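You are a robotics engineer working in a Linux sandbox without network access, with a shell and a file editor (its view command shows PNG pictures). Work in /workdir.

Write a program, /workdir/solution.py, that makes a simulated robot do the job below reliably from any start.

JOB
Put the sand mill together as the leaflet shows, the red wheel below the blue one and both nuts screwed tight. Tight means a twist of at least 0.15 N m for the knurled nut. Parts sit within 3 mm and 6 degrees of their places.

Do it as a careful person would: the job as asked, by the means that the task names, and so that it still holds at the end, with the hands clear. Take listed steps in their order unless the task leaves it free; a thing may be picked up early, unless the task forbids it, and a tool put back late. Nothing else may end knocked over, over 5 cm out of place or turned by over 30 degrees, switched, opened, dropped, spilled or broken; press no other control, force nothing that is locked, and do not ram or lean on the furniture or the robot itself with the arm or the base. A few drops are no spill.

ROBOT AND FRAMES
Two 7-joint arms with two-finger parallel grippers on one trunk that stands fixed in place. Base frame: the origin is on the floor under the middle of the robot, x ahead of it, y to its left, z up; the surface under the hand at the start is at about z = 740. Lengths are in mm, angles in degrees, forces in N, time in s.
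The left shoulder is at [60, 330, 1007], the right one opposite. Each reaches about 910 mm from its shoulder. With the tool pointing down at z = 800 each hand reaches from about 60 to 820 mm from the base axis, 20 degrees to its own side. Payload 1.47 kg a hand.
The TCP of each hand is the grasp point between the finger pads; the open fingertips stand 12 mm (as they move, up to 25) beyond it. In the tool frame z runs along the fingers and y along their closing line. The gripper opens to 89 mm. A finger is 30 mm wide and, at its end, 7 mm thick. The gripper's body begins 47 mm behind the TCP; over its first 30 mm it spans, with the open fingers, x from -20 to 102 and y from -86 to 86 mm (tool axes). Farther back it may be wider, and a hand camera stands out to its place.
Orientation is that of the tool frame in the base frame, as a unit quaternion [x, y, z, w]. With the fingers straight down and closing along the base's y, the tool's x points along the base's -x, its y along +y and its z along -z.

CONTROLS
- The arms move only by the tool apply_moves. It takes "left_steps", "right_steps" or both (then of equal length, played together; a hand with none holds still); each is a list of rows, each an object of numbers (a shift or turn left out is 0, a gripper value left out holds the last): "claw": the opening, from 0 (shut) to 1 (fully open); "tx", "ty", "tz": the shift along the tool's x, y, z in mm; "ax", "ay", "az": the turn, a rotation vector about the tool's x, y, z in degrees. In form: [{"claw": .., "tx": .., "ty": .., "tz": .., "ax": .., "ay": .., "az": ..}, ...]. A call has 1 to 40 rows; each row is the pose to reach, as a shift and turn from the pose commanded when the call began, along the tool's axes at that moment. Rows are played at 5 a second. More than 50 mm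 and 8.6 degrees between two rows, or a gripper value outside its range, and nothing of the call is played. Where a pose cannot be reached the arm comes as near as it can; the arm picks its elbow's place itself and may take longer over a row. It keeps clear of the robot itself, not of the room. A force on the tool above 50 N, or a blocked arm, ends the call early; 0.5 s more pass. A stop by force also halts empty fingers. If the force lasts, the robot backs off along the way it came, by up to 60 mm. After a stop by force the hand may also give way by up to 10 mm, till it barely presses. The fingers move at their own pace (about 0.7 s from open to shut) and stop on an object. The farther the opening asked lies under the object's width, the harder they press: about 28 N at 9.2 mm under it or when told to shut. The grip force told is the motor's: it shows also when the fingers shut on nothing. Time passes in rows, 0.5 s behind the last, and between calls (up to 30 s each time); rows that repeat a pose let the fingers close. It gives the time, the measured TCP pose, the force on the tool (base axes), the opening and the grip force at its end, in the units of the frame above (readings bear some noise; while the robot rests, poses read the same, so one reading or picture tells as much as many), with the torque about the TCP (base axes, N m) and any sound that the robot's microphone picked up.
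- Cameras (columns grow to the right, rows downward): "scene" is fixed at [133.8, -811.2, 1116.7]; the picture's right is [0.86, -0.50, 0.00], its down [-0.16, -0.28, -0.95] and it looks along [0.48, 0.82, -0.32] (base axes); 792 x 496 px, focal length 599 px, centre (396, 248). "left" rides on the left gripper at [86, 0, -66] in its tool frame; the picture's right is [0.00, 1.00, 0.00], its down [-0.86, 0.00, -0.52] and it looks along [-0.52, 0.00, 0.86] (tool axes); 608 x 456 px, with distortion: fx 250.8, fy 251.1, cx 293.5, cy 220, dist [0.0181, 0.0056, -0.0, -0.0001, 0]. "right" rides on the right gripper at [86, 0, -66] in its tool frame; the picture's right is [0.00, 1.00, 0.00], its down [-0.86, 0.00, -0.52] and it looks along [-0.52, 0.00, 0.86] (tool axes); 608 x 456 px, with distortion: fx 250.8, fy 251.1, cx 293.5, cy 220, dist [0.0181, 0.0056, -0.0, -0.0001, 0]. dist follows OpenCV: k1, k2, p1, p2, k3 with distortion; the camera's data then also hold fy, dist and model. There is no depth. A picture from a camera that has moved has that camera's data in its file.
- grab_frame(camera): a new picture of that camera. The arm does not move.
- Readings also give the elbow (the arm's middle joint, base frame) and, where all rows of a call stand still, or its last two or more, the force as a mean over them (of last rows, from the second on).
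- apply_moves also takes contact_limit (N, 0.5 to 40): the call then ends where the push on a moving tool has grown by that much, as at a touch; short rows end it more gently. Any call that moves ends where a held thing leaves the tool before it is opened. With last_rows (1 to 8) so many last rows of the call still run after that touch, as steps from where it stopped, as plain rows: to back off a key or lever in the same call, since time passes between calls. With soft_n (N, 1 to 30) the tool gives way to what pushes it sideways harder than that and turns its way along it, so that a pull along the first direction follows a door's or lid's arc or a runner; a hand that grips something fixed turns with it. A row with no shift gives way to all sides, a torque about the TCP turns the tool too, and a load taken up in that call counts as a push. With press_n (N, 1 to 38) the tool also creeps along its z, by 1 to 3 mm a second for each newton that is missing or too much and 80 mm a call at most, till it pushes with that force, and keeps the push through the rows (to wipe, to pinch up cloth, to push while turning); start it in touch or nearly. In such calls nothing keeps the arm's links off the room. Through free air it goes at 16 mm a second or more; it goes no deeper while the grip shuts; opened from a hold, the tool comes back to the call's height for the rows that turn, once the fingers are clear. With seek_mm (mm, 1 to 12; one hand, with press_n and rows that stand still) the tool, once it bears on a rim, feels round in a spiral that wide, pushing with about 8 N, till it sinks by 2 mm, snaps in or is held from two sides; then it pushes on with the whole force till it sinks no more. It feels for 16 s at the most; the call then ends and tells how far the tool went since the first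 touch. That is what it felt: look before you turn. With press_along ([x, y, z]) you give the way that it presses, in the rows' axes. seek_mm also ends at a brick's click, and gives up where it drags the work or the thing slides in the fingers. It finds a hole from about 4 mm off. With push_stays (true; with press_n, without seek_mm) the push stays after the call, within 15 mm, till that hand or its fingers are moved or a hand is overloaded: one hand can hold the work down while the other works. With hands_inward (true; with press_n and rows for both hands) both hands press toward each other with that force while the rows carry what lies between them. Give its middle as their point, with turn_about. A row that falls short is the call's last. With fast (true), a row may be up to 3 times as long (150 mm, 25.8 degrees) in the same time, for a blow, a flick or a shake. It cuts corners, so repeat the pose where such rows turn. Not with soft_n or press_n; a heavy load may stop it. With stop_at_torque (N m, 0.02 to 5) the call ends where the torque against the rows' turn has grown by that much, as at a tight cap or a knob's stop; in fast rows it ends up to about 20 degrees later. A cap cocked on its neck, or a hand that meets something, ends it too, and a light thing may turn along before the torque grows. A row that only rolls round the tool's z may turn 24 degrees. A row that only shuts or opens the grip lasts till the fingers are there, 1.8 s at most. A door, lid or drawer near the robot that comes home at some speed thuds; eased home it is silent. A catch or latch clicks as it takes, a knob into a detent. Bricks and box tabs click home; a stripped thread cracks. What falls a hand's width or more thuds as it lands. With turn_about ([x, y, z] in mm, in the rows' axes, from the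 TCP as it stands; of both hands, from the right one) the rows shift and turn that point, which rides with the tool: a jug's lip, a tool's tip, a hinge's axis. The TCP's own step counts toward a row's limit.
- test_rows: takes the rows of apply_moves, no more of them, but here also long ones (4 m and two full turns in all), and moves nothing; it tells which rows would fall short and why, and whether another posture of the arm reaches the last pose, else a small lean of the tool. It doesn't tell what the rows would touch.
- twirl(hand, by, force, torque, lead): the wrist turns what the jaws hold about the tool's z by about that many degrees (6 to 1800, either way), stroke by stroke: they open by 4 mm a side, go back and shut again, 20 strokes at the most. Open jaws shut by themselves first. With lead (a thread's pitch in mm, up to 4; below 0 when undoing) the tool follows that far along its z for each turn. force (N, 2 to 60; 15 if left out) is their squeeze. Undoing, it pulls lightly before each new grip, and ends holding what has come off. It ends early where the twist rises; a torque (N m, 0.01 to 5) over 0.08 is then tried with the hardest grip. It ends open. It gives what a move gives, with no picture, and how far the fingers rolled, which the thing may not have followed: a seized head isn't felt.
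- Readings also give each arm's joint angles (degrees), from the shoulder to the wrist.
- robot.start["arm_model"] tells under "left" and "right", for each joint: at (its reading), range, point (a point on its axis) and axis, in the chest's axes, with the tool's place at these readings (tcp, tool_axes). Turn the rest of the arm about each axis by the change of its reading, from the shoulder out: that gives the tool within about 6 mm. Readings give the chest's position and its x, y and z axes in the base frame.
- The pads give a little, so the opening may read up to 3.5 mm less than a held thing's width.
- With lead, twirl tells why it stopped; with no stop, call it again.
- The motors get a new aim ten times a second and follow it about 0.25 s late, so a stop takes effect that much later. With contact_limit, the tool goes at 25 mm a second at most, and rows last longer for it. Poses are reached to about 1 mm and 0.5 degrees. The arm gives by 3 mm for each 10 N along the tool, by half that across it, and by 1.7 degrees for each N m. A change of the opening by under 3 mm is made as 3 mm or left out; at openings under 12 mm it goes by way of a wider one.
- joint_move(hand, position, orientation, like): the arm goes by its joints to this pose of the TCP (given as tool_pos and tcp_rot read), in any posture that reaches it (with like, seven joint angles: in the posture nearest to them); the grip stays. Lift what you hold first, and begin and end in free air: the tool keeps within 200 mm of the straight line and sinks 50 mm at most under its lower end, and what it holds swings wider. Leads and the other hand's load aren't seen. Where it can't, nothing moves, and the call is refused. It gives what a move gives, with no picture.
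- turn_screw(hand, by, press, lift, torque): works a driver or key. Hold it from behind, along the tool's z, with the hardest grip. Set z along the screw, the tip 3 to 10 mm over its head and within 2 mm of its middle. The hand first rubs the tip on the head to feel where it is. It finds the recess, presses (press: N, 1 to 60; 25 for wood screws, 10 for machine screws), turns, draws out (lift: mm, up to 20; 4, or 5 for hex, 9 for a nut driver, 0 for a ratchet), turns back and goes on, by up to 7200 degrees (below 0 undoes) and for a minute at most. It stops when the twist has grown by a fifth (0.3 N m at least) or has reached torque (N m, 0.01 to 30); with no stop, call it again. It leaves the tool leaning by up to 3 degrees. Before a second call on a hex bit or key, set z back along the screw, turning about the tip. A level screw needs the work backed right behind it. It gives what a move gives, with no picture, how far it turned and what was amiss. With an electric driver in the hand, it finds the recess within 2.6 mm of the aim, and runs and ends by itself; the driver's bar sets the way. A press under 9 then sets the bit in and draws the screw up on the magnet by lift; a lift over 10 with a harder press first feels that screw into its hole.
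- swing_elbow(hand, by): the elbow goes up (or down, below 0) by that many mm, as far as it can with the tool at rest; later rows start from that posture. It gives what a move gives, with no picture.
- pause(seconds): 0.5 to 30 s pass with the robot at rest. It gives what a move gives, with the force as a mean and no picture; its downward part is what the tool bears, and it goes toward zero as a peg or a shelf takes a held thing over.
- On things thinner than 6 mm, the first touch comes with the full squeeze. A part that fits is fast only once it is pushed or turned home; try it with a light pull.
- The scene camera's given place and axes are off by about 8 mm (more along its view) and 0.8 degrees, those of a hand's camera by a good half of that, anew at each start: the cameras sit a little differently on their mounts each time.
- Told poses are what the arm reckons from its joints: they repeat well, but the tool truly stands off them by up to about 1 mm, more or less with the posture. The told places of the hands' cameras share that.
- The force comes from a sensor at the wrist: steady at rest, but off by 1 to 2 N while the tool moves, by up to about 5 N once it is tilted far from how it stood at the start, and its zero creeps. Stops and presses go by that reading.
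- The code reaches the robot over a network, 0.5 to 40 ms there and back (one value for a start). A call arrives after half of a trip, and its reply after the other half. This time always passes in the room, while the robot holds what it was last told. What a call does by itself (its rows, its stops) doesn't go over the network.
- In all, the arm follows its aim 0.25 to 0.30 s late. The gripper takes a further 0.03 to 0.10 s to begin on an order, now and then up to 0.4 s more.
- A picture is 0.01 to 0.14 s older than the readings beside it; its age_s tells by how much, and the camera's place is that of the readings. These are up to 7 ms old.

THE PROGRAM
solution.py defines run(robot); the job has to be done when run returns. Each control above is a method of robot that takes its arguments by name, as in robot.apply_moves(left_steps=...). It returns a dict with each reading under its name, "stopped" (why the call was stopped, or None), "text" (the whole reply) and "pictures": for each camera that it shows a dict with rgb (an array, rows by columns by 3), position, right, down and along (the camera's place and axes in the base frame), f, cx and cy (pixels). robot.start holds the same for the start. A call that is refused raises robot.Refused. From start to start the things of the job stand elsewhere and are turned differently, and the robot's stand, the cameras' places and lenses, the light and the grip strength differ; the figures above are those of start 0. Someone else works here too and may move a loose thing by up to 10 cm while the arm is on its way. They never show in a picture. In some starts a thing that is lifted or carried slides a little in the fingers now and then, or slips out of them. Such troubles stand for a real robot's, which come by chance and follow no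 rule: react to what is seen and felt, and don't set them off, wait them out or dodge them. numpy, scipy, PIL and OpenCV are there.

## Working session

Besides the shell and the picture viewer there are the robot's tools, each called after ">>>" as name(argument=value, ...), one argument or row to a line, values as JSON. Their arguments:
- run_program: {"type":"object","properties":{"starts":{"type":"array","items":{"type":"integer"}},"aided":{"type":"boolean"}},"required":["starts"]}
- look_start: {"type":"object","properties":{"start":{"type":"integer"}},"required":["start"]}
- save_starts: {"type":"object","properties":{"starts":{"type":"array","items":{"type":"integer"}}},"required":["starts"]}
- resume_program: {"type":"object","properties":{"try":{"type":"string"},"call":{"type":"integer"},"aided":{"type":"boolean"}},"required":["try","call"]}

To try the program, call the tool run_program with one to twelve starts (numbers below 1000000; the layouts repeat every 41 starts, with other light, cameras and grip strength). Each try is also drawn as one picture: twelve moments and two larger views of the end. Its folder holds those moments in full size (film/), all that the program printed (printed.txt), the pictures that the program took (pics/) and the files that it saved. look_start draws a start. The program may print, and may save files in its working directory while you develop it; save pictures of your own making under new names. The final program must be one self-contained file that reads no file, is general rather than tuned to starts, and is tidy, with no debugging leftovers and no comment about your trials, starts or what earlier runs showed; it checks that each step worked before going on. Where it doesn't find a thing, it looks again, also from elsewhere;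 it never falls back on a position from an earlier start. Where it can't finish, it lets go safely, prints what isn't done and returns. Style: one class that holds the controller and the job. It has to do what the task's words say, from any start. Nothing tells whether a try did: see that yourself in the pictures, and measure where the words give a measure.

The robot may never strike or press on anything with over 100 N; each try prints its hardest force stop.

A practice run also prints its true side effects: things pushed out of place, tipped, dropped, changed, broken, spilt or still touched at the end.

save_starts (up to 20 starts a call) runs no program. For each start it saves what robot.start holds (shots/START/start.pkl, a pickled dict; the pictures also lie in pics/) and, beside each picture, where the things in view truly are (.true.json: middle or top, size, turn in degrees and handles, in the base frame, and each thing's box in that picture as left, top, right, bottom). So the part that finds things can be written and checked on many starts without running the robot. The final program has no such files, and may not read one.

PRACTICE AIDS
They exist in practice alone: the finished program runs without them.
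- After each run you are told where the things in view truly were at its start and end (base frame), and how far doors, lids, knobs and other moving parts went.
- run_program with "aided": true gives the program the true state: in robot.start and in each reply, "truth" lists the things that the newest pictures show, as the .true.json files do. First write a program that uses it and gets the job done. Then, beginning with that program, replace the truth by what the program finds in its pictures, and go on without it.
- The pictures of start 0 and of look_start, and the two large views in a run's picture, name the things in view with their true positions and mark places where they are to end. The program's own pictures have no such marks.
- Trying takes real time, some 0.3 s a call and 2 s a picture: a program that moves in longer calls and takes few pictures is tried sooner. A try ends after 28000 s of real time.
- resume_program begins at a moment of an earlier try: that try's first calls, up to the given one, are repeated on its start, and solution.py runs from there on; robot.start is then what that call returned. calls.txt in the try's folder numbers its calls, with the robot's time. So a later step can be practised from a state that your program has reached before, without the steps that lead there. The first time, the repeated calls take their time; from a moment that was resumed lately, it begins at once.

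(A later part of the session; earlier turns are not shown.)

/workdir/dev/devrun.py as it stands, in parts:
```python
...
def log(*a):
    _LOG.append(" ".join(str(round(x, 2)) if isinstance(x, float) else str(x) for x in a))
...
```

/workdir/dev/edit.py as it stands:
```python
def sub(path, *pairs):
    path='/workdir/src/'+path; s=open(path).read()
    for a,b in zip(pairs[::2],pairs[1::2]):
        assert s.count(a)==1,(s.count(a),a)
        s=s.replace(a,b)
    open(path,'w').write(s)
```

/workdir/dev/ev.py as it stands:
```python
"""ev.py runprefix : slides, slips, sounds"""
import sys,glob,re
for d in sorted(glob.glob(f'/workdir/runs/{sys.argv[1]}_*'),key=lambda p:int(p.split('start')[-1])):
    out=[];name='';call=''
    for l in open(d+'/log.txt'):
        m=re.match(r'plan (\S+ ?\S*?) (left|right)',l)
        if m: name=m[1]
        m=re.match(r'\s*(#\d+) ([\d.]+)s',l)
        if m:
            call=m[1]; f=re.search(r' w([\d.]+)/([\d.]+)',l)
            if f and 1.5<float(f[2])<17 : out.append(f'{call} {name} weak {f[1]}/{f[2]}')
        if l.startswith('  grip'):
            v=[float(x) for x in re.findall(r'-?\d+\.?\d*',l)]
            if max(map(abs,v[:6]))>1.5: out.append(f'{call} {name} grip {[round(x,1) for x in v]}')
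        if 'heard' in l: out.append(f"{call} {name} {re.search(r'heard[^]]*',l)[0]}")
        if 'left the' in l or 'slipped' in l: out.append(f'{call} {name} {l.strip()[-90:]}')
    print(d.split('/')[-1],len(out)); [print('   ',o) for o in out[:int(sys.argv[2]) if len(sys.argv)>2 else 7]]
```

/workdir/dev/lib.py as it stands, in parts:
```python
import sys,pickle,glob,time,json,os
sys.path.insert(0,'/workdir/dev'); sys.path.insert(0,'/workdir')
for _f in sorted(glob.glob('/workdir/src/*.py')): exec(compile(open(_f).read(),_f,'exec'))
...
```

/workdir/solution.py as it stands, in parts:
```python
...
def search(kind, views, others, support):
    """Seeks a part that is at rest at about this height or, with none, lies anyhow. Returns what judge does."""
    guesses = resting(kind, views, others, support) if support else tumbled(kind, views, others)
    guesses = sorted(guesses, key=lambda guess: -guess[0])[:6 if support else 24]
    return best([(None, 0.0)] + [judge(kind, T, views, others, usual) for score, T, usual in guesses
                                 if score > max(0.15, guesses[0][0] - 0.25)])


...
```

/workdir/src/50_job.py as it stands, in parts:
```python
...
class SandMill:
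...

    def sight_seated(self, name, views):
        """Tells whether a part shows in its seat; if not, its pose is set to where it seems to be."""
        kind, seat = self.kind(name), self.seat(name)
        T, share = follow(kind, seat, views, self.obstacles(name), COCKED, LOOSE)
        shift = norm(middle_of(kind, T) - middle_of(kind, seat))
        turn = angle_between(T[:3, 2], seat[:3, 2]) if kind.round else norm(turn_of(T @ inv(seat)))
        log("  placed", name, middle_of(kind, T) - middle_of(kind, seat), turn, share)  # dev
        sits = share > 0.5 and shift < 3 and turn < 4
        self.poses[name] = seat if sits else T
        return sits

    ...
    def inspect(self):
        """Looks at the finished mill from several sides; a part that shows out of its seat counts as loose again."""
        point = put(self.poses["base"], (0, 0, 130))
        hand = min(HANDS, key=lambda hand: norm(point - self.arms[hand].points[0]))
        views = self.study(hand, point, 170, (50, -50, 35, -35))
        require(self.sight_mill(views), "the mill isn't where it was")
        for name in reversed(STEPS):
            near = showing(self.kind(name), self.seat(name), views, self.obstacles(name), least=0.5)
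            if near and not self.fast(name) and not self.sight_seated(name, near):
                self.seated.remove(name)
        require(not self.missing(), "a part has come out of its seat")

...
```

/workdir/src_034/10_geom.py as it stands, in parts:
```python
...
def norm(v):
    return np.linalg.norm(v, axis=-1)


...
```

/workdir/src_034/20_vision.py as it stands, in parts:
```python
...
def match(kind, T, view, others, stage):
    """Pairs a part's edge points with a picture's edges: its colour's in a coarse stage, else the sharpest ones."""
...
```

>>> run_program(
  starts=[125,127,128,130,131,134,136,140,141,142,143,144],
)

```text
start 125: the program ran to its end; ended at 1090 s after 586 calls; force stops 0; side effects: mill high on the floor; picture: runs/035_start125/film.png
truly, at the start (base frame, mm): mill base middle [719.0, 15.0, 751.0], turned -85.0 degrees; catch tub middle [507.0, -330.0, 755.0], turned 2.0 degrees; mill side middle [692.0, 265.0, 847.0], turned -90.0 degrees; mill side middle [692.0, 195.0, 847.0], turned -90.0 degrees; paddle wheel middle [499.0, 327.0, 768.0], turned -38.0 degrees; paddle wheel middle [561.0, 100.0, 768.0], turned -99.0 degrees; mill bridge middle [622.0, -247.0, 763.0], turned -86.0 degrees; mill funnel middle [759.0, -222.0, 771.0], turned 83.0 degrees; mill sieve middle [751.0, -375.0, 750.0], turned 143.0 degrees; knurled nut middle [548.0, -30.0, 746.0], turned -152.0 degrees; knurled nut middle [469.0, -75.0, 746.0], turned 152.0 degrees
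truly, at the end (base frame, mm): mill base middle [595.0, -2.0, 751.0], turned -84.0 degrees; mill side middle [598.0, -43.0, 847.0], turned -84.0 degrees; mill side middle [590.0, 39.0, 847.0], turned -85.0 degrees; paddle wheel middle [505.0, 407.0, 28.0], turned -13.0 degrees; mill bridge middle [622.0, -247.0, 763.0], turned -86.0 degrees; mill sieve middle [751.0, -375.0, 750.0], turned 143.0 degrees; knurled nut middle [448.0, 2.0, 746.0], turned -75.0 degrees; knurled nut middle [469.0, -75.0, 746.0], turned 152.0 degrees
Setback: the blue wheel has slipped out of the fingers
Setback: the blue wheel can't be found
Setback: the blue wheel can't be found
Setback: the blue wheel can't be found
Setback: the blue wheel can't be found
Setback: the blue wheel can't be found
Setback: the blue wheel can't be found
Setback: the blue wheel can't be found
Setback: the blue wheel can't be found
Setback: the blue wheel can't be found
Not in place: blue wheel, bridge, nut 1, nut 2, funnel, sieve
t 1090.3 cpu 139 pics 225

start 127: the program ran to its end; ended at 724 s after 259 calls; force stops 0; side effects: none; picture: runs/035_start127/film.png
truly, at the start (base frame, mm): mill base middle [496.0, 90.0, 751.0], turned -59.0 degrees; catch tub middle [366.0, -78.0, 755.0], turned 63.0 degrees; mill side middle [542.0, 365.0, 847.0], turned -90.0 degrees; mill side middle [542.0, 295.0, 847.0], turned -90.0 degrees; paddle wheel middle [311.0, 225.0, 768.0], turned -140.0 degrees; paddle wheel middle [412.0, 448.0, 768.0], turned -142.0 degrees; mill bridge middle [470.0, -110.0, 763.0], turned -87.0 degrees; mill funnel middle [595.0, -91.0, 771.0], turned 80.0 degrees; mill sieve middle [314.0, 95.0, 750.0], turned 24.0 degrees; knurled nut middle [641.0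, 71.0, 746.0], turned -24.0 degrees; knurled nut middle [540.0, -297.0, 746.0], turned 157.0 degrees
truly, at the end (base frame, mm): mill base middle [491.0, 91.0, 751.0], turned -59.0 degrees; catch tub middle [481.0, 86.0, 772.0], turned 31.0 degrees; mill side middle [511.0, 55.0, 848.0], turned -60.0 degrees; mill side middle [469.0, 126.0, 847.0], turned -59.0 degrees; paddle wheel middle [465.0, 76.0, 824.0], turned 121.0 degrees; paddle wheel middle [502.0, 97.0, 884.0], turned -59.0 degrees; mill bridge middle [506.0, 99.0, 932.0], turned -58.0 degrees; mill funnel middle [493.0, 91.0, 954.0], turned 36.0 degrees; mill sieve middle [493.0, 91.0, 986.0], turned 12.0 degrees; knurled nut middle [543.0, 74.0, 943.0], turned 150.0 degrees; knurled nut middle [501.0, 144.0, 943.0], turned -102.0 degrees
The sand mill is built, and both nuts are tight.
t 723.9 cpu 57 pics 67

start 128: the program ran to its end; ended at 731 s after 272 calls; force stops 0; side effects: none; picture: runs/035_start128/film.png
truly, at the start (base frame, mm): mill base middle [464.0, 119.0, 751.0], turned -91.0 degrees; catch tub middle [392.0, -154.0, 755.0], turned 7.0 degrees; mill side middle [542.0, 315.0, 847.0], turned -90.0 degrees; mill side middle [542.0, 245.0, 847.0], turned -90.0 degrees; paddle wheel middle [305.0, 369.0, 768.0], turned -87.0 degrees; paddle wheel middle [411.0, 290.0, 779.0], turned -90.0 degrees; mill bridge middle [470.0, -160.0, 763.0], turned -87.0 degrees; mill funnel middle [592.0, -35.0, 771.0], turned 26.0 degrees; mill sieve middle [378.0, -371.0, 750.0], turned 126.0 degrees; knurled nut middle [323.0, -238.0, 746.0], turned -44.0 degrees; knurled nut middle [395.0, -21.0, 746.0], turned 153.0 degrees; leaflet middle [823.0, -25.0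, 873.0], turned -109.0 degrees
truly, at the end (base frame, mm): mill base middle [461.0, 121.0, 751.0], turned -91.0 degrees; catch tub middle [450.0, 122.0, 772.0], turned 89.0 degrees; mill side middle [459.0, 80.0, 848.0], turned -91.0 degrees; mill side middle [460.0, 162.0, 848.0], turned -91.0 degrees; paddle wheel middle [430.0, 121.0, 824.0], turned 89.0 degrees; paddle wheel middle [474.0, 122.0, 884.0], turned -91.0 degrees; mill bridge middle [477.0, 121.0, 932.0], turned -90.0 degrees; mill funnel middle [463.0, 121.0, 954.0], turned 6.0 degrees; mill sieve middle [463.0, 121.0, 986.0], turned -133.0 degrees; knurled nut middle [497.0, 162.0, 943.0], turned -160.0 degrees; knurled nut middle [496.0, 80.0, 943.0], turned -152.0 degrees
The sand mill is built, and both nuts are tight.
t 731.0 cpu 59 pics 71

start 130: the program ran to its end; ended at 766 s after 285 calls; force stops 0; side effects: none; picture: runs/035_start130/film.png
truly, at the start (base frame, mm): mill base middle [680.0, 50.0, 751.0], turned 46.0 degrees; catch tub middle [807.0, -339.0, 755.0], turned -29.0 degrees; mill side middle [692.0, 265.0, 847.0], turned -90.0 degrees; mill side middle [692.0, 195.0, 847.0], turned -90.0 degrees; paddle wheel middle [438.0, 185.0, 768.0], turned -67.0 degrees; paddle wheel middle [475.0, 322.0, 768.0], turned -115.0 degrees; mill bridge middle [620.0, -210.0, 763.0], turned -87.0 degrees; mill funnel middle [457.0, -159.0, 771.0], turned -73.0 degrees; mill sieve middle [523.0, -43.0, 750.0], turned -2.0 degrees; knurled nut middle [535.0, -126.0, 746.0], turned -44.0 degrees; knurled nut middle [692.0, -123.0, 746.0], turned 59.0 degrees
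truly, at the end (base frame, mm): mill base middle [609.0, 19.0, 751.0], turned 43.0 degrees; catch tub middle [615.0, 11.0, 772.0], turned -47.0 degrees; mill side middle [639.0, 46.0, 848.0], turned 43.0 degrees; mill side middle [579.0, -10.0, 848.0], turned 43.0 degrees; paddle wheel middle [630.0, -3.0, 824.0], turned -137.0 degrees; paddle wheel middle [600.0, 28.0, 884.0], turned -137.0 degrees; mill bridge middle [597.0, 31.0, 932.0], turned 44.0 degrees; mill funnel middle [608.0, 20.0, 954.0], turned -99.0 degrees; mill sieve middle [608.0, 20.0, 986.0], turned -129.0 degrees; knurled nut middle [614.0, 73.0, 944.0], turned 7.0 degrees; knurled nut middle [554.0, 17.0, 943.0], turned 63.0 degrees
The sand mill is built, and both nuts are tight.
t 766.4 cpu 58 pics 69

start 131: the program ran to its end; ended at 873 s after 311 calls; force stops 0; side effects: none; picture: runs/035_start131/film.png
truly, at the start (base frame, mm): mill base middle [572.0, 65.0, 751.0], turned -169.0 degrees; catch tub middle [445.0, -178.0, 755.0], turned 110.0 degrees; mill side middle [642.0, 265.0, 847.0], turned -90.0 degrees; mill side middle [642.0, 195.0, 847.0], turned -90.0 degrees; paddle wheel middle [401.0, 8.0, 768.0], turned 48.0 degrees; paddle wheel middle [406.0, 330.0, 772.0], turned 70.0 degrees; mill bridge middle [564.0, -245.0, 763.0], turned -90.0 degrees; mill funnel middle [789.0, -294.0, 771.0], turned -89.0 degrees; mill sieve middle [557.0, -101.0, 750.0], turned -22.0 degrees; knurled nut middle [416.0, -372.0, 746.0], turned -109.0 degrees; knurled nut middle [659.0, -401.0, 746.0], turned 160.0 degrees
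truly, at the end (base frame, mm): mill base middle [575.0, 64.0, 751.0], turned -169.0 degrees; catch tub middle [574.0, 74.0, 772.0], turned 101.0 degrees; mill side middle [534.0, 57.0, 848.0], turned -169.0 degrees; mill side middle [615.0, 73.0, 847.0], turned -169.0 degrees; paddle wheel middle [569.0, 94.0, 824.0], turned -168.0 degrees; paddle wheel middle [578.0, 52.0, 884.0], turned -168.0 degrees; mill bridge middle [578.0, 48.0, 932.0], turned -168.0 degrees; mill funnel middle [575.0, 63.0, 954.0], turned -58.0 degrees; mill sieve middle [575.0, 63.0, 986.0], turned -71.0 degrees; knurled nut middle [622.0, 38.0, 943.0], turned -153.0 degrees
The sand mill is built, and both nuts are tight.
t 872.8 cpu 75 pics 78

start 134: the program ran to its end; ended at 736 s after 265 calls; force stops 0; side effects: none; picture: runs/035_start134/film.png
truly, at the start (base frame, mm): mill base middle [555.0, 79.0, 751.0], turned -90.0 degrees; catch tub middle [645.0, -87.0, 755.0], turned -27.0 degrees; mill side middle [592.0, 315.0, 847.0], turned -90.0 degrees; mill side middle [592.0, 245.0, 847.0], turned -90.0 degrees; paddle wheel middle [421.0, 395.0, 768.0], turned -179.0 degrees; paddle wheel middle [344.0, -22.0, 768.0], turned -49.0 degrees; mill bridge middle [520.0, -160.0, 763.0], turned -87.0 degrees; mill funnel middle [385.0, -236.0, 771.0], turned -45.0 degrees; mill sieve middle [399.0, -395.0, 750.0], turned -166.0 degrees; knurled nut middle [375.0, -121.0, 746.0], turned 87.0 degrees; knurled nut middle [563.0, -57.0, 746.0], turned 8.0 degrees; leaflet middle [822.0, 47.0, 873.0], turned -95.0 degrees
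truly, at the end (base frame, mm): mill base middle [560.0, 76.0, 751.0], turned -89.0 degrees; catch tub middle [550.0, 75.0, 772.0], turned 91.0 degrees; mill side middle [559.0, 34.0, 847.0], turned -90.0 degrees; mill side middle [558.0, 117.0, 847.0], turned -89.0 degrees; paddle wheel middle [530.0, 74.0, 824.0], turned 91.0 degrees; paddle wheel middle [572.0, 75.0, 884.0], turned -89.0 degrees; mill bridge middle [577.0, 75.0, 932.0], turned -89.0 degrees; mill funnel middle [562.0, 75.0, 954.0], turned 36.0 degrees; mill sieve middle [563.0, 75.0, 986.0], turned 60.0 degrees; knurled nut middle [596.0, 35.0, 943.0], turned -135.0 degrees; knurled nut middle [594.0, 117.0, 943.0], turned 114.0 degrees
The sand mill is built, and both nuts are tight.
t 736.0 cpu 58 pics 70

start 136: the program ran to its end; ended at 856 s after 328 calls; force stops 0; side effects: none; picture: runs/035_start136/film.png
truly, at the start (base frame, mm): mill base middle [696.0, 112.0, 751.0], turned -95.0 degrees; catch tub middle [471.0, -121.0, 755.0], turned -51.0 degrees; mill side middle [692.0, 315.0, 847.0], turned -90.0 degrees; mill side middle [692.0, 245.0, 847.0], turned -90.0 degrees; paddle wheel middle [440.0, 175.0, 768.0], turned -60.0 degrees; paddle wheel middle [631.0, 383.0, 768.0], turned -17.0 degrees; mill bridge middle [620.0, -160.0, 763.0], turned -87.0 degrees; mill funnel middle [530.0, -20.0, 771.0], turned -12.0 degrees; mill sieve middle [779.0, -173.0, 750.0], turned -63.0 degrees; knurled nut middle [697.0, -57.0, 746.0], turned 11.0 degrees; knurled nut middle [491.0, -264.0, 746.0], turned -49.0 degrees
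truly, at the end (base frame, mm): mill base middle [620.0, 124.0, 751.0], turned -96.0 degrees; catch tub middle [609.0, 125.0, 772.0], turned -6.0 degrees; mill side middle [615.0, 83.0, 847.0], turned -96.0 degrees; mill side middle [623.0, 165.0, 847.0], turned -96.0 degrees; paddle wheel middle [590.0, 126.0, 824.0], turned 84.0 degrees; paddle wheel middle [633.0, 122.0, 884.0], turned 84.0 degrees; mill bridge middle [637.0, 121.0, 932.0], turned -96.0 degrees; mill funnel middle [623.0, 123.0, 954.0], turned 151.0 degrees; mill sieve middle [622.0, 123.0, 986.0], turned -23.0 degrees; knurled nut middle [651.0, 79.0, 943.0], turned 42.0 degrees; knurled nut middle [660.0, 161.0, 943.0], turned 69.0 degrees
The sand mill is built, and both nuts are tight.
t 856.2 cpu 63 pics 77

start 140: the program ran to its end; ended at 756 s after 288 calls; force stops 0; side effects: none; picture: runs/035_start140/film.png
truly, at the start (base frame, mm): mill base middle [477.0, -106.0, 751.0], turned 4.0 degrees; catch tub middle [415.0, -290.0, 755.0], turned -12.0 degrees; mill side middle [592.0, 165.0, 847.0], turned -90.0 degrees; mill side middle [592.0, 95.0, 847.0], turned -90.0 degrees; paddle wheel middle [623.0, 248.0, 768.0], turned -38.0 degrees; paddle wheel middle [506.0, 253.0, 768.0], turned -72.0 degrees; mill bridge middle [511.0, -299.0, 763.0], turned -87.0 degrees; mill funnel middle [322.0, -460.0, 771.0], turned 2.0 degrees; mill sieve middle [454.0, -409.0, 750.0], turned -96.0 degrees; knurled nut middle [675.0, -324.0, 746.0], turned 80.0 degrees; knurled nut middle [462.0, -522.0, 746.0], turned 98.0 degrees; leaflet middle [803.0, 19.0, 873.0], turned -92.0 degrees
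truly, at the end (base frame, mm): mill base middle [472.0, -115.0, 751.0], turned -2.0 degrees; catch tub middle [471.0, -126.0, 772.0], turned -2.0 degrees; mill side middle [513.0, -118.0, 847.0], turned -2.0 degrees; mill side middle [431.0, -115.0, 847.0], turned -2.0 degrees; paddle wheel middle [472.0, -145.0, 824.0], turned -2.0 degrees; paddle wheel middle [473.0, -103.0, 884.0], turned 178.0 degrees; mill bridge middle [473.0, -98.0, 932.0], turned -2.0 degrees; mill funnel middle [473.0, -113.0, 954.0], turned -68.0 degrees; mill sieve middle [474.0, -113.0, 986.0], turned -144.0 degrees; knurled nut middle [432.0, -78.0, 943.0], turned 57.0 degrees; knurled nut middle [515.0, -81.0, 943.0], turned -88.0 degrees
The sand mill is built, and both nuts are tight.
t 755.8 cpu 60 pics 70

start 141: the program ran to its end; ended at 929 s after 365 calls; force stops 0; side effects: none; picture: runs/035_start141/film.png
truly, at the start (base frame, mm): mill base middle [545.0, -4.0, 751.0], turned 59.0 degrees; catch tub middle [749.0, 12.0, 755.0], turned -92.0 degrees; mill side middle [692.0, 265.0, 847.0], turned -90.0 degrees; mill side middle [692.0, 195.0, 847.0], turned -90.0 degrees; paddle wheel middle [726.0, 138.0, 768.0], turned 7.0 degrees; paddle wheel middle [514.0, 343.0, 768.0], turned 154.0 degrees; mill bridge middle [620.0, -210.0, 763.0], turned -87.0 degrees; mill funnel middle [730.0, -147.0, 771.0], turned 11.0 degrees; mill sieve middle [563.0, -402.0, 750.0], turned -59.0 degrees; knurled nut middle [505.0, -166.0, 746.0], turned -64.0 degrees; knurled nut middle [557.0, -204.0, 746.0], turned 143.0 degrees
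truly, at the end (base frame, mm): mill base middle [543.0, -1.0, 751.0], turned 56.0 degrees; catch tub middle [551.0, -6.0, 772.0], turned 146.0 degrees; mill side middle [566.0, 33.0, 847.0], turned 56.0 degrees; mill side middle [521.0, -36.0, 847.0], turned 56.0 degrees; paddle wheel middle [568.0, -17.0, 824.0], turned -123.0 degrees; paddle wheel middle [532.0, 6.0, 884.0], turned -123.0 degrees; mill bridge middle [529.0, 9.0, 932.0], turned 57.0 degrees; mill funnel middle [541.0, 1.0, 954.0], turned 38.0 degrees; mill sieve middle [541.0, 1.0, 986.0], turned 76.0 degrees; knurled nut middle [490.0, -16.0, 943.0], turned -72.0 degrees; knurled nut middle [536.0, 53.0, 943.0], turned 174.0 degrees
Setback: the nut 1 isn't between the pads
Setback: the sieve isn't where it was
The sand mill is built, and both nuts are tight.
t 928.9 cpu 96 pics 95

start 142: the program ran to its end; ended at 1460 s after 526 calls; force stops 0; side effects: none; picture: runs/035_start142/film.png
truly, at the start (base frame, mm): mill base middle [566.0, 60.0, 751.0], turned 111.0 degrees; catch tub middle [649.0, -183.0, 755.0], turned 149.0 degrees; mill side middle [592.0, 265.0, 847.0], turned -90.0 degrees; mill side middle [592.0, 195.0, 847.0], turned -90.0 degrees; paddle wheel middle [571.0, 364.0, 768.0], turned -56.0 degrees; paddle wheel middle [358.0, 73.0, 768.0], turned -15.0 degrees; mill bridge middle [517.0, -217.0, 763.0], turned -92.0 degrees; mill funnel middle [376.0, -125.0, 771.0], turned 13.0 degrees; mill sieve middle [624.0, -280.0, 750.0], turned 118.0 degrees; knurled nut middle [353.0, -211.0, 746.0], turned -111.0 degrees; knurled nut middle [481.0, -127.0, 746.0], turned -109.0 degrees
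truly, at the end (base frame, mm): mill base middle [570.0, 58.0, 751.0], turned 113.0 degrees; catch tub middle [581.0, 62.0, 772.0], turned 113.0 degrees; mill side middle [554.0, 96.0, 848.0], turned 113.0 degrees; mill side middle [587.0, 21.0, 848.0], turned 113.0 degrees; paddle wheel middle [598.0, 69.0, 824.0], turned -67.0 degrees; paddle wheel middle [558.0, 53.0, 884.0], turned -67.0 degrees; mill bridge middle [554.0, 52.0, 932.0], turned 113.0 degrees; mill funnel middle [567.0, 58.0, 954.0], turned -128.0 degrees; mill sieve middle [567.0, 58.0, 987.0], turned 170.0 degrees; knurled nut middle [553.0, 6.0, 944.0], turned -30.0 degrees; knurled nut middle [520.0, 82.0, 944.0], turned 67.0 degrees
Setback: the nut 1 isn't between the pads
Setback: a part has come out of its seat
Setback: no hand could bring the red wheel to its place
Setback: no hand could bring the red wheel to its place
Setback: no hand could bring the red wheel to its place
Setback: no hand could bring the red wheel to its place
Setback: no hand could bring the red wheel to its place
Setback: no hand could bring the red wheel to its place
Setback: no hand could bring the red wheel to its place
Setback: no hand could bring the red wheel to its place
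Setback: no hand could bring the red wheel to its place
Not in place: red wheel
t 1459.6 cpu 340 pics 168

start 143: the program ran to its end; ended at 894 s after 352 calls; force stops 0; side effects: none; picture: runs/035_start143/film.png
truly, at the start (base frame, mm): mill base middle [582.0, 82.0, 751.0], turned 77.0 degrees; catch tub middle [698.0, -243.0, 755.0], turned 23.0 degrees; mill side middle [642.0, 365.0, 847.0], turned -90.0 degrees; mill side middle [642.0, 295.0, 847.0], turned -90.0 degrees; paddle wheel middle [386.0, 427.0, 768.0], turned 61.0 degrees; paddle wheel middle [569.0, 460.0, 768.0], turned 99.0 degrees; mill bridge middle [569.0, -100.0, 763.0], turned -92.0 degrees; mill funnel middle [421.0, 71.0, 771.0], turned 151.0 degrees; mill sieve middle [654.0, -114.0, 750.0], turned -88.0 degrees; knurled nut middle [563.0, 211.0, 746.0], turned 81.0 degrees; knurled nut middle [732.0, -24.0, 746.0], turned -89.0 degrees
truly, at the end (base frame, mm): mill base middle [579.0, 80.0, 751.0], turned 76.0 degrees; catch tub middle [588.0, 77.0, 772.0], turned -104.0 degrees; mill side middle [590.0, 120.0, 847.0], turned 76.0 degrees; mill side middle [570.0, 40.0, 847.0], turned 76.0 degrees; paddle wheel middle [609.0, 73.0, 824.0], turned -103.0 degrees; paddle wheel middle [567.0, 82.0, 884.0], turned 76.0 degrees; mill bridge middle [563.0, 84.0, 932.0], turned 77.0 degrees; mill funnel middle [578.0, 81.0, 954.0], turned 162.0 degrees; mill sieve middle [578.0, 80.0, 986.0], turned -50.0 degrees; knurled nut middle [554.0, 128.0, 943.0], turned -84.0 degrees; knurled nut middle [535.0, 48.0, 943.0], turned 20.0 degrees
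Setback: the nut 1 has slipped out of the fingers
The sand mill is built, and both nuts are tight.
t 894.5 cpu 92 pics 88

start 144: the program ran to its end; ended at 755 s after 288 calls; force stops 0; side effects: none; picture: runs/035_start144/film.png
truly, at the start (base frame, mm): mill base middle [555.0, 74.0, 751.0], turned -60.0 degrees; catch tub middle [381.0, -159.0, 755.0], turned 11.0 degrees; mill side middle [592.0, 315.0, 847.0], turned -90.0 degrees; mill side middle [592.0, 245.0, 847.0], turned -90.0 degrees; paddle wheel middle [540.0, 406.0, 768.0], turned 111.0 degrees; paddle wheel middle [403.0, 136.0, 768.0], turned -83.0 degrees; mill bridge middle [520.0, -160.0, 763.0], turned -87.0 degrees; mill funnel middle [650.0, -256.0, 771.0], turned 9.0 degrees; mill sieve middle [373.0, -18.0, 750.0], turned 49.0 degrees; knurled nut middle [634.0, -74.0, 746.0], turned 75.0 degrees; knurled nut middle [608.0, -146.0, 746.0], turned 49.0 degrees
truly, at the end (base frame, mm): mill base middle [561.0, 74.0, 751.0], turned -59.0 degrees; catch tub middle [553.0, 69.0, 772.0], turned 31.0 degrees; mill side middle [582.0, 39.0, 848.0], turned -60.0 degrees; mill side middle [539.0, 109.0, 848.0], turned -60.0 degrees; paddle wheel middle [536.0, 59.0, 824.0], turned -59.0 degrees; paddle wheel middle [572.0, 80.0, 884.0], turned -59.0 degrees; mill bridge middle [576.0, 83.0, 932.0], turned -59.0 degrees; mill funnel middle [564.0, 75.0, 954.0], turned -63.0 degrees; mill sieve middle [563.0, 75.0, 986.0], turned -88.0 degrees; knurled nut middle [571.0, 128.0, 943.0], turned -151.0 degrees; knurled nut middle [613.0, 57.0, 943.0], turned 35.0 degrees
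The sand mill is built, and both nuts are tight.
t 755.4 cpu 62 pics 70
```

```bash
cd /workdir && grep -n -B22 -m1 "SETBACK" runs/035_start125/log.txt | cut -c1-230; echo; grep -n -B16 -A22 "SETBACK a part" runs/035_start142/log.txt | grep -v joint_move | cut -c1-170; python3 dev/ev.py 035 4
```

```text
364-  #167 307.6s cpu42 joint_move r n0  pos[471.2, 58.7, 998.3] q[48, 8, 3, 107, -28, 55, 75] F[0.7, -1.0, 0.4] M[0.13, 0.14, 0.07] w40.8/0.1  miss[-0.1  -0.03 -0.65][-0.13 -0.08  0.05]
365-  #168 308.9s cpu42 joint_move r n0  pos[522.7, 107.3, 848.5] q[48, 32, 1, 99, -35, 41, 83] F[0.5, -1.0, 0.4] M[0.13, 0.12, 0.09] w40.8/0.0  miss[ 0.52  0.5  -0.45][-0.1  -0.08 -0.06]
366-  #169 look right v42 view-aim [ 0.52  0.5  -0.45] [-0.01  0.07 -0.11]
367-   follow 0.26 0.77 [-6.16  1.1  -0.03]
368-  sight [-6.16  1.1  -0.03] [ -0.04   0.01 -20.01] 0.77
369-plan blue wheel right 6.04 [551.46 102.98 802.64  44.96 168.63  -2.28] [607.22  -0.49 918.82 179.79   8.69  -0.  ] True
370-  #170 311.0s cpu43 apply_moves r n2  pos[522.5, 107.1, 848.5] q[48, 32, 1, 99, -35, 41, 84] F[0.6, -0.9, 0.3] M[0.1, 0.12, 0.08] w40.8/0.0  miss[ 0.32  0.3  -0.45][ 0.01 -0.09 -0.04]
371-  #171 312.1s cpu43 joint_move r n0  pos[522.2, 106.6, 889.1] q[48, 28, 2, 98, -33, 46, 80] F[0.2, -1.1, 0.3] M[0.15, 0.07, 0.09] w40.8/0.0  miss[ 0.02 -0.2   0.15][ 0.01 -0.09 -0.04]
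372-  #172 316.4s cpu43 joint_move r n0  pos[546.5, 105.7, 856.4] q[41, 41, 3, 77, -9, 61, -102] F[0.7, -0.6, -0.1] M[0.06, 0.13, 0.01] w40.8/0.1  miss[-0.26 -0.02 -0.97][-0.11 -0.01 -0.09]
373-  #173 look right v43 view-aim [-0.26 -0.02 -0.97] [-0.03  0.01  0.  ]
374-   follow 0.85 0.85 [-0.05 -0.12 -0.04]
375-  sight [-0.05 -0.12 -0.04] [-0.01 -0.   -0.26] 0.85
376-  #174 317.2s cpu43 apply_moves r n1  pos[546.8, 106.0, 857.0] q[41, 41, 3, 77, -9, 61, -102] F[0.8, -0.5, 0.1] M[0.06, 0.14, 0.01] w40.8/0.1  miss[ 0.07  0.36 -0.33][-0.13 -0.11  0.18]
377-  #175 321.6s cpu43 apply_moves r n19 {'contact_limit': 6} pos[551.4, 102.7, 802.1] q[41, 45, 3, 79, -10, 54, -102] F[0.8, -0.3, 0.2] M[0.03, 0.14, 0.01] w40.8/0.1  miss[-0.01 -0.18 -0.5 ][-0.13 -0.11  0.18]
378-  #176 322.8s cpu43 apply_moves r n2  pos[551.5, 102.8, 802.3] q[41, 45, 3, 79, -10, 54, -102] F[0.8, -0.3, 0.2] M[0.05, 0.13, 0.01] w32.8/28.1  miss[ 0.09 -0.08 -0.3 ][-0.1  -0.    0.18]
379-  #177 324.5s cpu43 apply_moves r n6  pos[551.4, 102.4, 873.8] q[41, 40, 3, 76, -8, 63, -103] F[0.6, -0.4, -0.5] M[0.05, 0.11, 0.01] w32.8/27.9  miss[-0.01 -0.48  0.2 ][ 0.01 -0.03  0.18]
380-  #178 look right v44 view-aim [-0.01 -0.48  0.2 ] [ 0.03 -0.02  0.2 ]
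381-   follow 0.87 0.87 [ 0.09 -0.16  0.01]
382-  grip [-0.15 -0.13  0.   -0.07 -0.02  0.11]
383-plan blue wheel right 5.29 [554.05 101.34 873.78  46.59 173.2   -0.32] [ 607.38   -0.6   918.83 -179.71   -8.86   -0.02] True
384-  #179 327.8s cpu45 joint_move r n0  pos[551.8, 102.7, 1025.5] q[41, 39, 4, 53, -8, 86, -105] F[0.7, -0.4, -0.1] M[0.05, 0.12, 0.02] w20.8/0.1 stopped (right hand): the held thing left the tool; the commanded pose is now the m
385-     TEXT ['heard: thud', 'stopped (right hand): the held thing left the tool; the commanded pose is now the measured one']
386:SETBACK the blue wheel has slipped out of the fingers

660-  placed sieve [-0.89  0.12 -0.16] 0.8 1.0
664-  #313 look left v75 view-aim [ 0.33  0.26 -0.27] [ 0.18 -0.15  0.07]
667-  #316 look left v76 view-aim [ 0.74 -0.17 -0.06] [ 0.1  -0.04 -0.03]
670-  #319 look left v77 view-aim [0.9  0.   0.23] [-0.12 -0.24  0.04]
671-  mill [ 0.64  0.05  0.12 -0.07  0.04 -0.15] 0.81
672-   follow 0.96 0.96 [-0.79 -0.02  0.37]
673-  placed sieve [-0.8  -0.01  0.37] 0.1 0.96
674-   follow 0.77 0.93 [ 0.58 -2.46 -2.  ]
675-  placed red wheel [ 0.58 -2.46 -2.  ] 3.06 0.93
676:SETBACK a part has come out of its seat
677-  #320 823.9s cpu59 pause l n0 {'seconds': 0.5} pos[636.2, 170.9, 1001.3] q[-2, 47, 1, 52, 42, 107, -119] F[-0.3, 0.4, -0.4] M[-0.09, -0.02, 0.05] w64.4/0.0 
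679-  #322 look left v78 view-aim [ 0.8 -0.2  0.5] [-0.07 -0.19  0.22]
681-  #324 look left v79 view-aim [-0.6  0.3  0.3] [ 0.07 -0.04  0.24]
683-  #326 look left v80 view-aim [-0.6 -0.2  0.1] [0.27 0.23 0.19]
685-  #328 look left v81 view-aim [-0.4  0.6  0.1] [-0.02 -0.07 -0.03]
687-  #330 look left v82 view-aim [ 0.1 -0.4  0. ] [-0.15 -0.1   0.3 ]
690-  #333 look right v83 view-aim [ 0.2  0.5 -0.1] [-0.05 -0.26  0.09]
692-  #335 look right v84 view-aim [0.  0.3 0.3] [-0.02 -0.12  0.23]
694-  #337 look right v85 view-aim [ 0.   0.3 -0.1] [-0.06  0.1   0.35]
696-  #339 look right v86 view-aim [0.1 0.3 0.5] [ 0.19 -0.07  0.18]
698-  #341 look right v87 view-aim [-0.5 -0.5  0. ] [ 0.24 -0.15  0.13]
035_start125 6
    #85 tub grip [1.3, 0.1, 4.8, -0.1, -3.1, 0.0]
    #179 blue wheel ped (right hand): the held thing left the tool; the commanded pose is now the measured one
    #179 blue wheel heard: thud', 'stopped (right hand): the held thing left the tool; the commanded pose is now the measured one'
    #179 blue wheel d (right hand): the held thing left the tool; the commanded pose is now the measured one']
035_start127 0
035_start128 0
035_start130 0
035_start131 1
    #294 sieve grip [-1.6, 0.0, -0.4, 0.2, 5.0, 0.0]
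035_start134 2
    #114 red wheel grip [1.7, -0.1, 6.1, 0.0, -0.6, -0.1]
    #134 blue wheel grip [-0.2, 0.1, 6.8, -0.1, -0.1, 0.0]
035_start136 0
035_start140 0
035_start141 4
    #48 tub grip [-0.9, -0.2, 2.8, -0.3, -0.4, 0.1]
    #113 red wheel grip [-0.6, 0.0, 4.8, -0.3, -4.6, 0.2]
    #164 bridge grip [1.7, -0.1, -2.2, -0.6, -0.2, 0.2]
    #344 sieve grip [-2.0, -0.1, -0.0, -0.0, 0.0, 0.0]
035_start142 0
035_start143 6
    #52 tub grip [-1.9, 0.1, 3.7, 0.0, 2.2, -0.1]
    #161 bridge grip [0.1, -0.1, 4.0, -0.0, 0.1, -0.0]
    #183 nut 1 ped (right hand): the held thing left the tool; the commanded pose is now the measured one
    #183 nut 1 heard: thud', 'stopped (right hand): the held thing left the tool; the commanded pose is now the measured one'
035_start144 0
```

View /workdir/runs/035_start125/film.png

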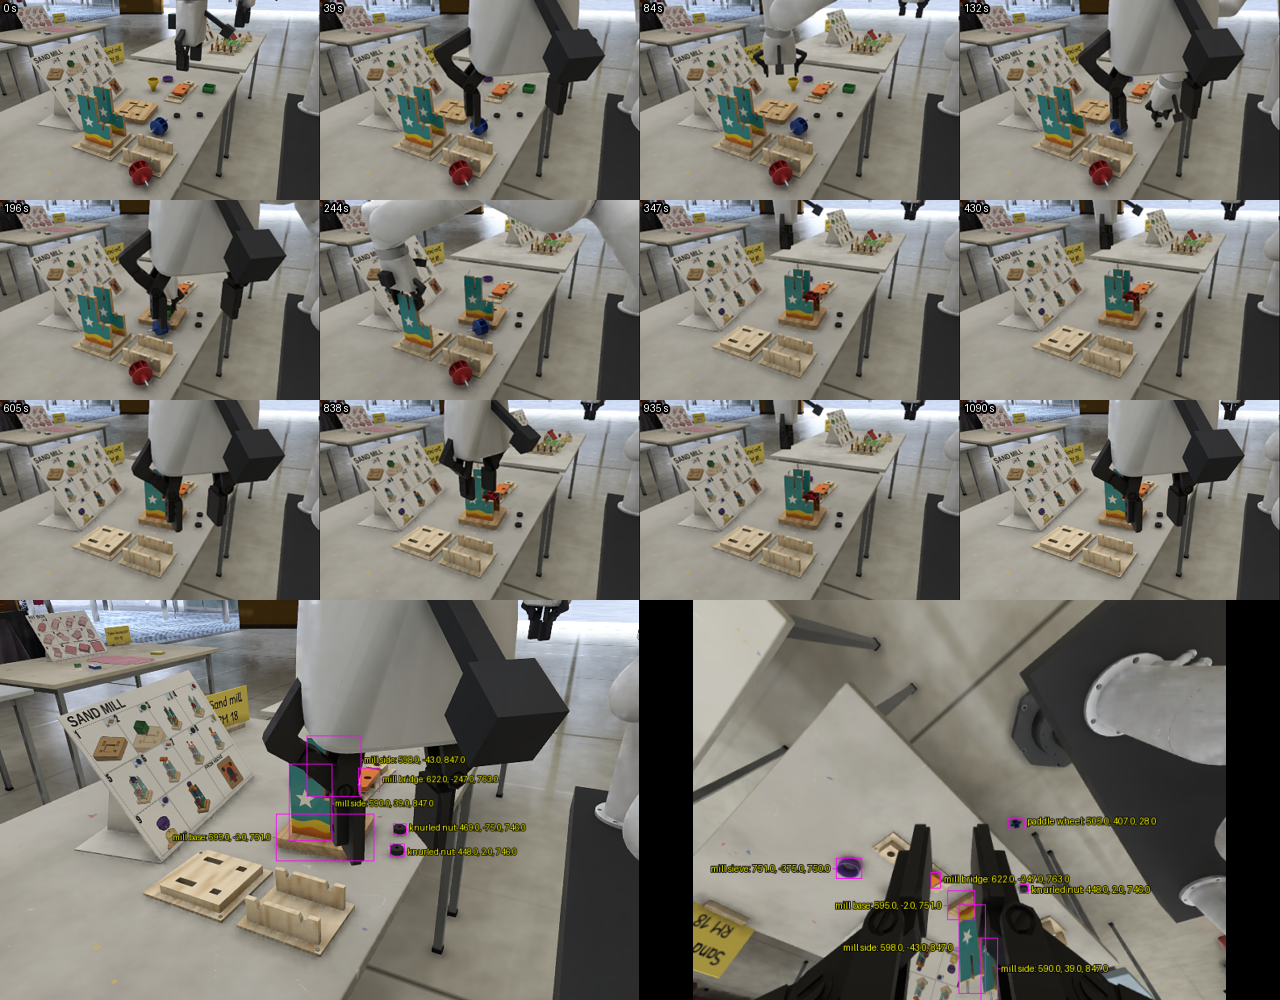

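```bash
cd /workdir && python3 - <<'EOF'
import glob,re,numpy as np,collections
S=collections.defaultdict(list)
for f in sorted(glob.glob('/workdir/runs/03[345]_*/log.txt')+glob.glob('/workdir/runs/02[78]_*/log.txt')):
    L=open(f).read().split('\n'); seen=set()
    for k,l in enumerate(L):
        m=re.match(r'  placed (.*?) \[(.*)\] (\S+) (\S+)',l)
        if not m: continue
        final='sieve' in seen
        seen.add(m[1]); st=float(L[k-1].split()[1])
        S[(m[1].split()[0],'end' if final else 'put')].append((np.linalg.norm([float(x) for x in m[2].split()]),float(m[3]),float(m[4]),st,f.split('/')[-2]))
for n,L in sorted(S.items()):
    A=np.array([l[:4] for l in L]); print(n,len(L),'shift',np.percentile(A[:,0],(50,90,100)).round(1),'turn',np.percentile(A[:,1],(50,90,100)).round(1),'share',np.percentile(A[:,2],(0,10)).round(2),'stay',np.percentile(A[:,3],(0,10)).round(2),[(round(a,1),b,c,s,r[2:]) for a,b,c,s,r in L if a>2.6 or b>3 or c<0.55])
EOF
grep -n -A12 "^review" runs/035_start142/log.txt | grep -v "#" | sed -n 1,14p | cut -c1-150
```

```text
('blue', 'end') 14 shift [0.5 0.8 0.8] turn [0.4 0.7 1.1] share [0.82 0.84] stay [0.82 0.84] []
('blue', 'put') 48 shift [0.6 2.4 3.3] turn [0.1 0.3 0.4] share [0.71 0.78] stay [0.7  0.74] [(np.float64(3.3), 0.4, 0.9, 0.7, '7_start17'), (np.float64(3.3), 0.23, 0.92, 0.77, '7_start28'), (np.float64(2.6), 0.24, 0.94, 0.84, '5_start130'), (np.float64(2.9), 0.27, 0.89, 0.74, '5_start134')]
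('bridge', 'put') 46 shift [0.4 0.8 1. ] turn [0.2 0.4 0.6] share [0.88 0.89] stay [0.88 0.89] []
('funnel', 'put') 35 shift [0.5 0.9 1.2] turn [0.2 0.8 3.2] share [0.92 0.92] stay [0.92 0.92] [(np.float64(0.6), 3.23, 0.96, 0.96, '4_start132')]
('red', 'end') 26 shift [0.5 0.7 3.2] turn [0.4 2.3 3.3] share [0.72 0.8 ] stay [0.72 0.77] [(np.float64(2.1), 3.26, 0.93, 0.77, '4_start132'), (np.float64(3.2), 3.06, 0.93, 0.77, '5_start142')]
('red', 'put') 52 shift [0.8 3.  3.8] turn [0.1 0.5 1.3] share [0.67 0.74] stay [0.67 0.71] [(np.float64(3.4), 1.29, 0.9, 0.77, '8_start33'), (np.float64(3.8), 0.5, 0.9, 0.79, '3_start24'), (np.float64(3.3), 0.45, 0.86, 0.75, '3_start7'), (np.float64(3.0), 0.38, 0.77, 0.67, '4_start124'), (np.float64(2.9), 0.19, 0.92, 0.77, '4_start137'), (np.float64(3.2), 0.26, 0.94, 0.78, '4_start138'), (np.float64(3.1), 0.4, 0.82, 0.68, '5_start128'), (np.float64(2.6), 0.48, 0.94, 0.8, '5_start144')]
('side', 'put') 96 shift [0.4 0.7 1. ] turn [0.2 0.3 0.8] share [0.85 0.88] stay [0.85 0.88] []
('sieve', 'end') 33 shift [0.7 1.3 1.6] turn [0.3 0.6 1.9] share [0.82 0.87] stay [0.82 0.87] []
('sieve', 'put') 33 shift [0.6 1.  1.6] turn [0.3 0.8 1.2] share [0.96 0.98] stay [0.96 0.98] []
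('tub', 'end') 5 shift [0.5 0.6 0.7] turn [1.3 1.7 1.7] share [0.59 0.6 ] stay [0.59 0.6 ] []
('tub', 'put') 48 shift [0.7 0.9 1. ] turn [0.2 0.7 1.9] share [0.74 0.8 ] stay [0.69 0.8 ] []
439:review sieve 4 0.99 0.99
440:review funnel 4 0.94 0.94
441:review nut 2 4 0.98 0.98
442:review nut 1 4 0.03 0.0
443:review bridge 4 0.92 0.92
444:review blue wheel 1 0.72 0.38
445:review red wheel 2 0.88 0.88
446:review tub 1 0.97 0.42
447-    guess [ 354.87 -269.08  755.45   -3.37  179.87    0.98] 1.0 0.77
448-    guess [ 354.92 -269.05  740.      0.     -0.      0.39] 1.0 1.0
449-    guess [ 356.37 -258.14  745.09   71.06   61.37  -78.01] 0.82 0.35
450-    guess [ 349.88 -656.66  752.94 -111.41   14.95  125.92] 0.55 0.47
451-    guess [338.5  646.43 770.54   6.15  90.13  -6.12] 0.69 0.29
452-    guess [ 348.55 -646.34  770.95 -113.01   12.85  127.24] 0.61 0.26
```

```bash
cd /workdir && python3 - <<'EOF'
import sys; sys.path.insert(0,'/workdir/dev')
from edit import sub
sub('50_job.py','def sight_seated(self, name, views):','def sight_seated(self, name, views, leeway=1):',
'sits = share > 0.5 and shift < 3 and turn < 4','sits = share > 0.5 and shift < 3 * leeway and turn < 4 * leeway',
'not self.sight_seated(name, near):','not self.sight_seated(name, near, leeway=2):',
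'"""Looks at the finished mill from several sides; a part that shows out of its seat counts as loose again."""',
'"""Looks at the finished mill from several sides; a part that is plainly out of its seat counts as loose."""')
EOF
python3 - <<'EOF'
import glob,re,os
n=0
for d in sorted(glob.glob('/workdir/runs/0*_start*')):
    f=d+'/log.txt'
    if not os.path.exists(f) or int(d.split('/')[-1][:3])<15: continue
    src=open(d+'/solution.py').read(); forced='x_drop' in src or 'DROP' in src or 'RESUME = (' in src or 'RESUME=(' in src
    L=open(f).read().split('\n'); n+=not forced
    end=[l for l in open(d+'/printed.txt') if 'built' in l or 'Not in' in l]
    for k,l in enumerate(L):
        if l.startswith('SETBACK') and 'slipped' in l and not forced:
            calls=[x for x in L[max(k-14,0):k] if re.match(r'\s*#\d+ [\d.]+s',x)]
            def p(x): m=re.search(r'(joint_move|apply_moves|twirl|pause).*pos\[(.*?)\]',x); return m[1][:5]+str([round(float(v)) for v in m[2].split(',')])
            print(d.split('/')[-1],l[12:-32],p(calls[-2]),'->',p(calls[-1]),'|',end[-1].strip()[:34] if end else '')
print(n,'tries')
EOF
```

```text
021_start36 blue whee apply[419, -14, 801] -> apply[419, -15, 867] | The sand mill is built, and both n
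021_start5 tu joint[396, 65, 1036] -> joint[486, -222, 1064] | Not in place: tub, side 1, side 2,
021_start7 side  joint[676, 99, 960] -> joint[380, 490, 1102] | Not in place: side 2, red wheel, b
022_start3 nut  apply[789, 25, 806] -> joint[771, 16, 822] | The sand mill is built, and both n
023_start6 red whee apply[557, 395, 849] -> joint[570, 182, 969] | Not in place: red wheel, blue whee
023_start7 side  apply[713, 264, 948] -> joint[711, 257, 958] | Not in place: side 2, red wheel, b
024_start11 bridg apply[520, -160, 822] -> joint[473, -111, 1041] | Not in place: bridge, nut 1, nut 2
024_start12 tu apply[712, -254, 774] -> apply[712, -254, 804] | The sand mill is built, and both n
024_start12 bridg apply[621, -167, 778] -> apply[621, -167, 821] | The sand mill is built, and both n
024_start12 siev apply[469, -172, 806] -> apply[468, -172, 804] | The sand mill is built, and both n
033_start5 nut  apply[322, -238, 803] -> joint[463, 18, 982] | The sand mill is built, and both n
034_start129 side  apply[713, 245, 946] -> joint[687, 194, 964] | The sand mill is built, and both n
034_start129 blue whee apply[489, 192, 803] -> apply[490, 192, 861] | The sand mill is built, and both n
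034_start129 nut  joint[787, 85, 896] -> joint[787, 85, 896] | The sand mill is built, and both n
035_start125 blue whee apply[551, 102, 874] -> joint[552, 103, 1026] | Not in place: blue wheel, bridge, 
035_start143 nut  joint[667, -54, 1026] -> joint[597, -49, 950] | The sand mill is built, and both n
81 tries
```

```bash
cd /workdir && sed -n 386,400p runs/035_start125/log.txt | cut -c1-110; ls runs/035_start125/pics | sed -n 88,104p | tr '\n' ' '; python3 - <<'EOF'
import cv2,glob,numpy as np,os
fs=sorted(f for f in glob.glob('/workdir/runs/035_start125/pics/*.png') if int(os.path.basename(f)[:3])>=178)
fs=[f for f in fs][1:9]; print([os.path.basename(f) for f in fs])
ims=[cv2.resize(cv2.imread(f),(456,342)) for f in fs]
cv2.imwrite('/workdir/v/a.png',np.vstack([np.hstack(ims[:4]),np.hstack(ims[4:8])]))
EOF
```

```text
SETBACK the blue wheel has slipped out of the fingers
  #180 328.8s cpu45 pause l n0 {'seconds': 0.5} pos[300.6, 499.6, 1089.4] q[-36, -36, 1, 128, 1, 87, 94] F[0.0
     TEXT ['heard: thud']
  #181 332.3s cpu45 joint_move r n0  pos[399.9, -100.4, 1149.7] q[38, -11, -3, 99, 0, 92, 35] F[0.6, 0.0, 0.5]
  #182 334.4s cpu45 joint_move r n0  pos[299.5, -500.0, 1089.0] q[-35, -35, 0, 128, 0, 87, 95] F[0.9, -0.1, -0
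  #183 337.0s cpu45 joint_move l n0  pos[399.6, 399.6, 1070.7] q[-13, -26, 1, 124, 0, 81, 148] F[0.3, 0.1, -0.
  #184 look left v45 view-aim [-0.4 -0.4  0.7] [ 0.07  0.17 -0.02]
  #185 338.8s cpu45 joint_move l n0  pos[540.4, 399.6, 1069.9] q[-7, 1, -1, 98, 0, 80, 102] F[0.2, 0.2, -0.2] 
  #186 look left v46 view-aim [ 0.4 -0.4 -0.1] [0.21 0.23 0.07]
  #187 340.6s cpu45 joint_move l n0  pos[619.8, 219.6, 1069.9] q[11, 19, 0, 75, 0, 86, 151] F[0.5, 0.2, -0.5] 
  #188 look left v47 view-aim [-0.2 -0.4 -0.1] [ 0.07 -0.03 -0.13]
  #189 347.0s cpu45 joint_move l n0  pos[589.9, 110.6, 1069.9] q[21, 20, 2, 74, -1, 86, -137] F[0.2, 0.3, -0.4
  #190 look left v48 view-aim [-0.1  0.6 -0.1] [-0.03 -0.03  0.17]
  #191 348.7s cpu45 joint_move l n0  pos[420.0, 130.5, 1070.0] q[28, -13, 0, 114, 0, 79, -151] F[0.3, -0.1, -0
  #192 look left v49 view-aim [0.  0.5 0. ] [-0.13 -0.25  0.1 ]
185_left.png 192_left.json 192_left.png 199_right.json 199_right.png 203_right.json 203_right.png 209_right.json 209_right.png 215_left.json 215_left.png 217_left.json 217_left.png 219_left.json 219_left.png 222_left.json 222_left.png ['183_left.png', '185_left.png', '192_left.png', '199_right.png', '203_right.png', '209_right.png', '215_left.png', '217_left.png']
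```

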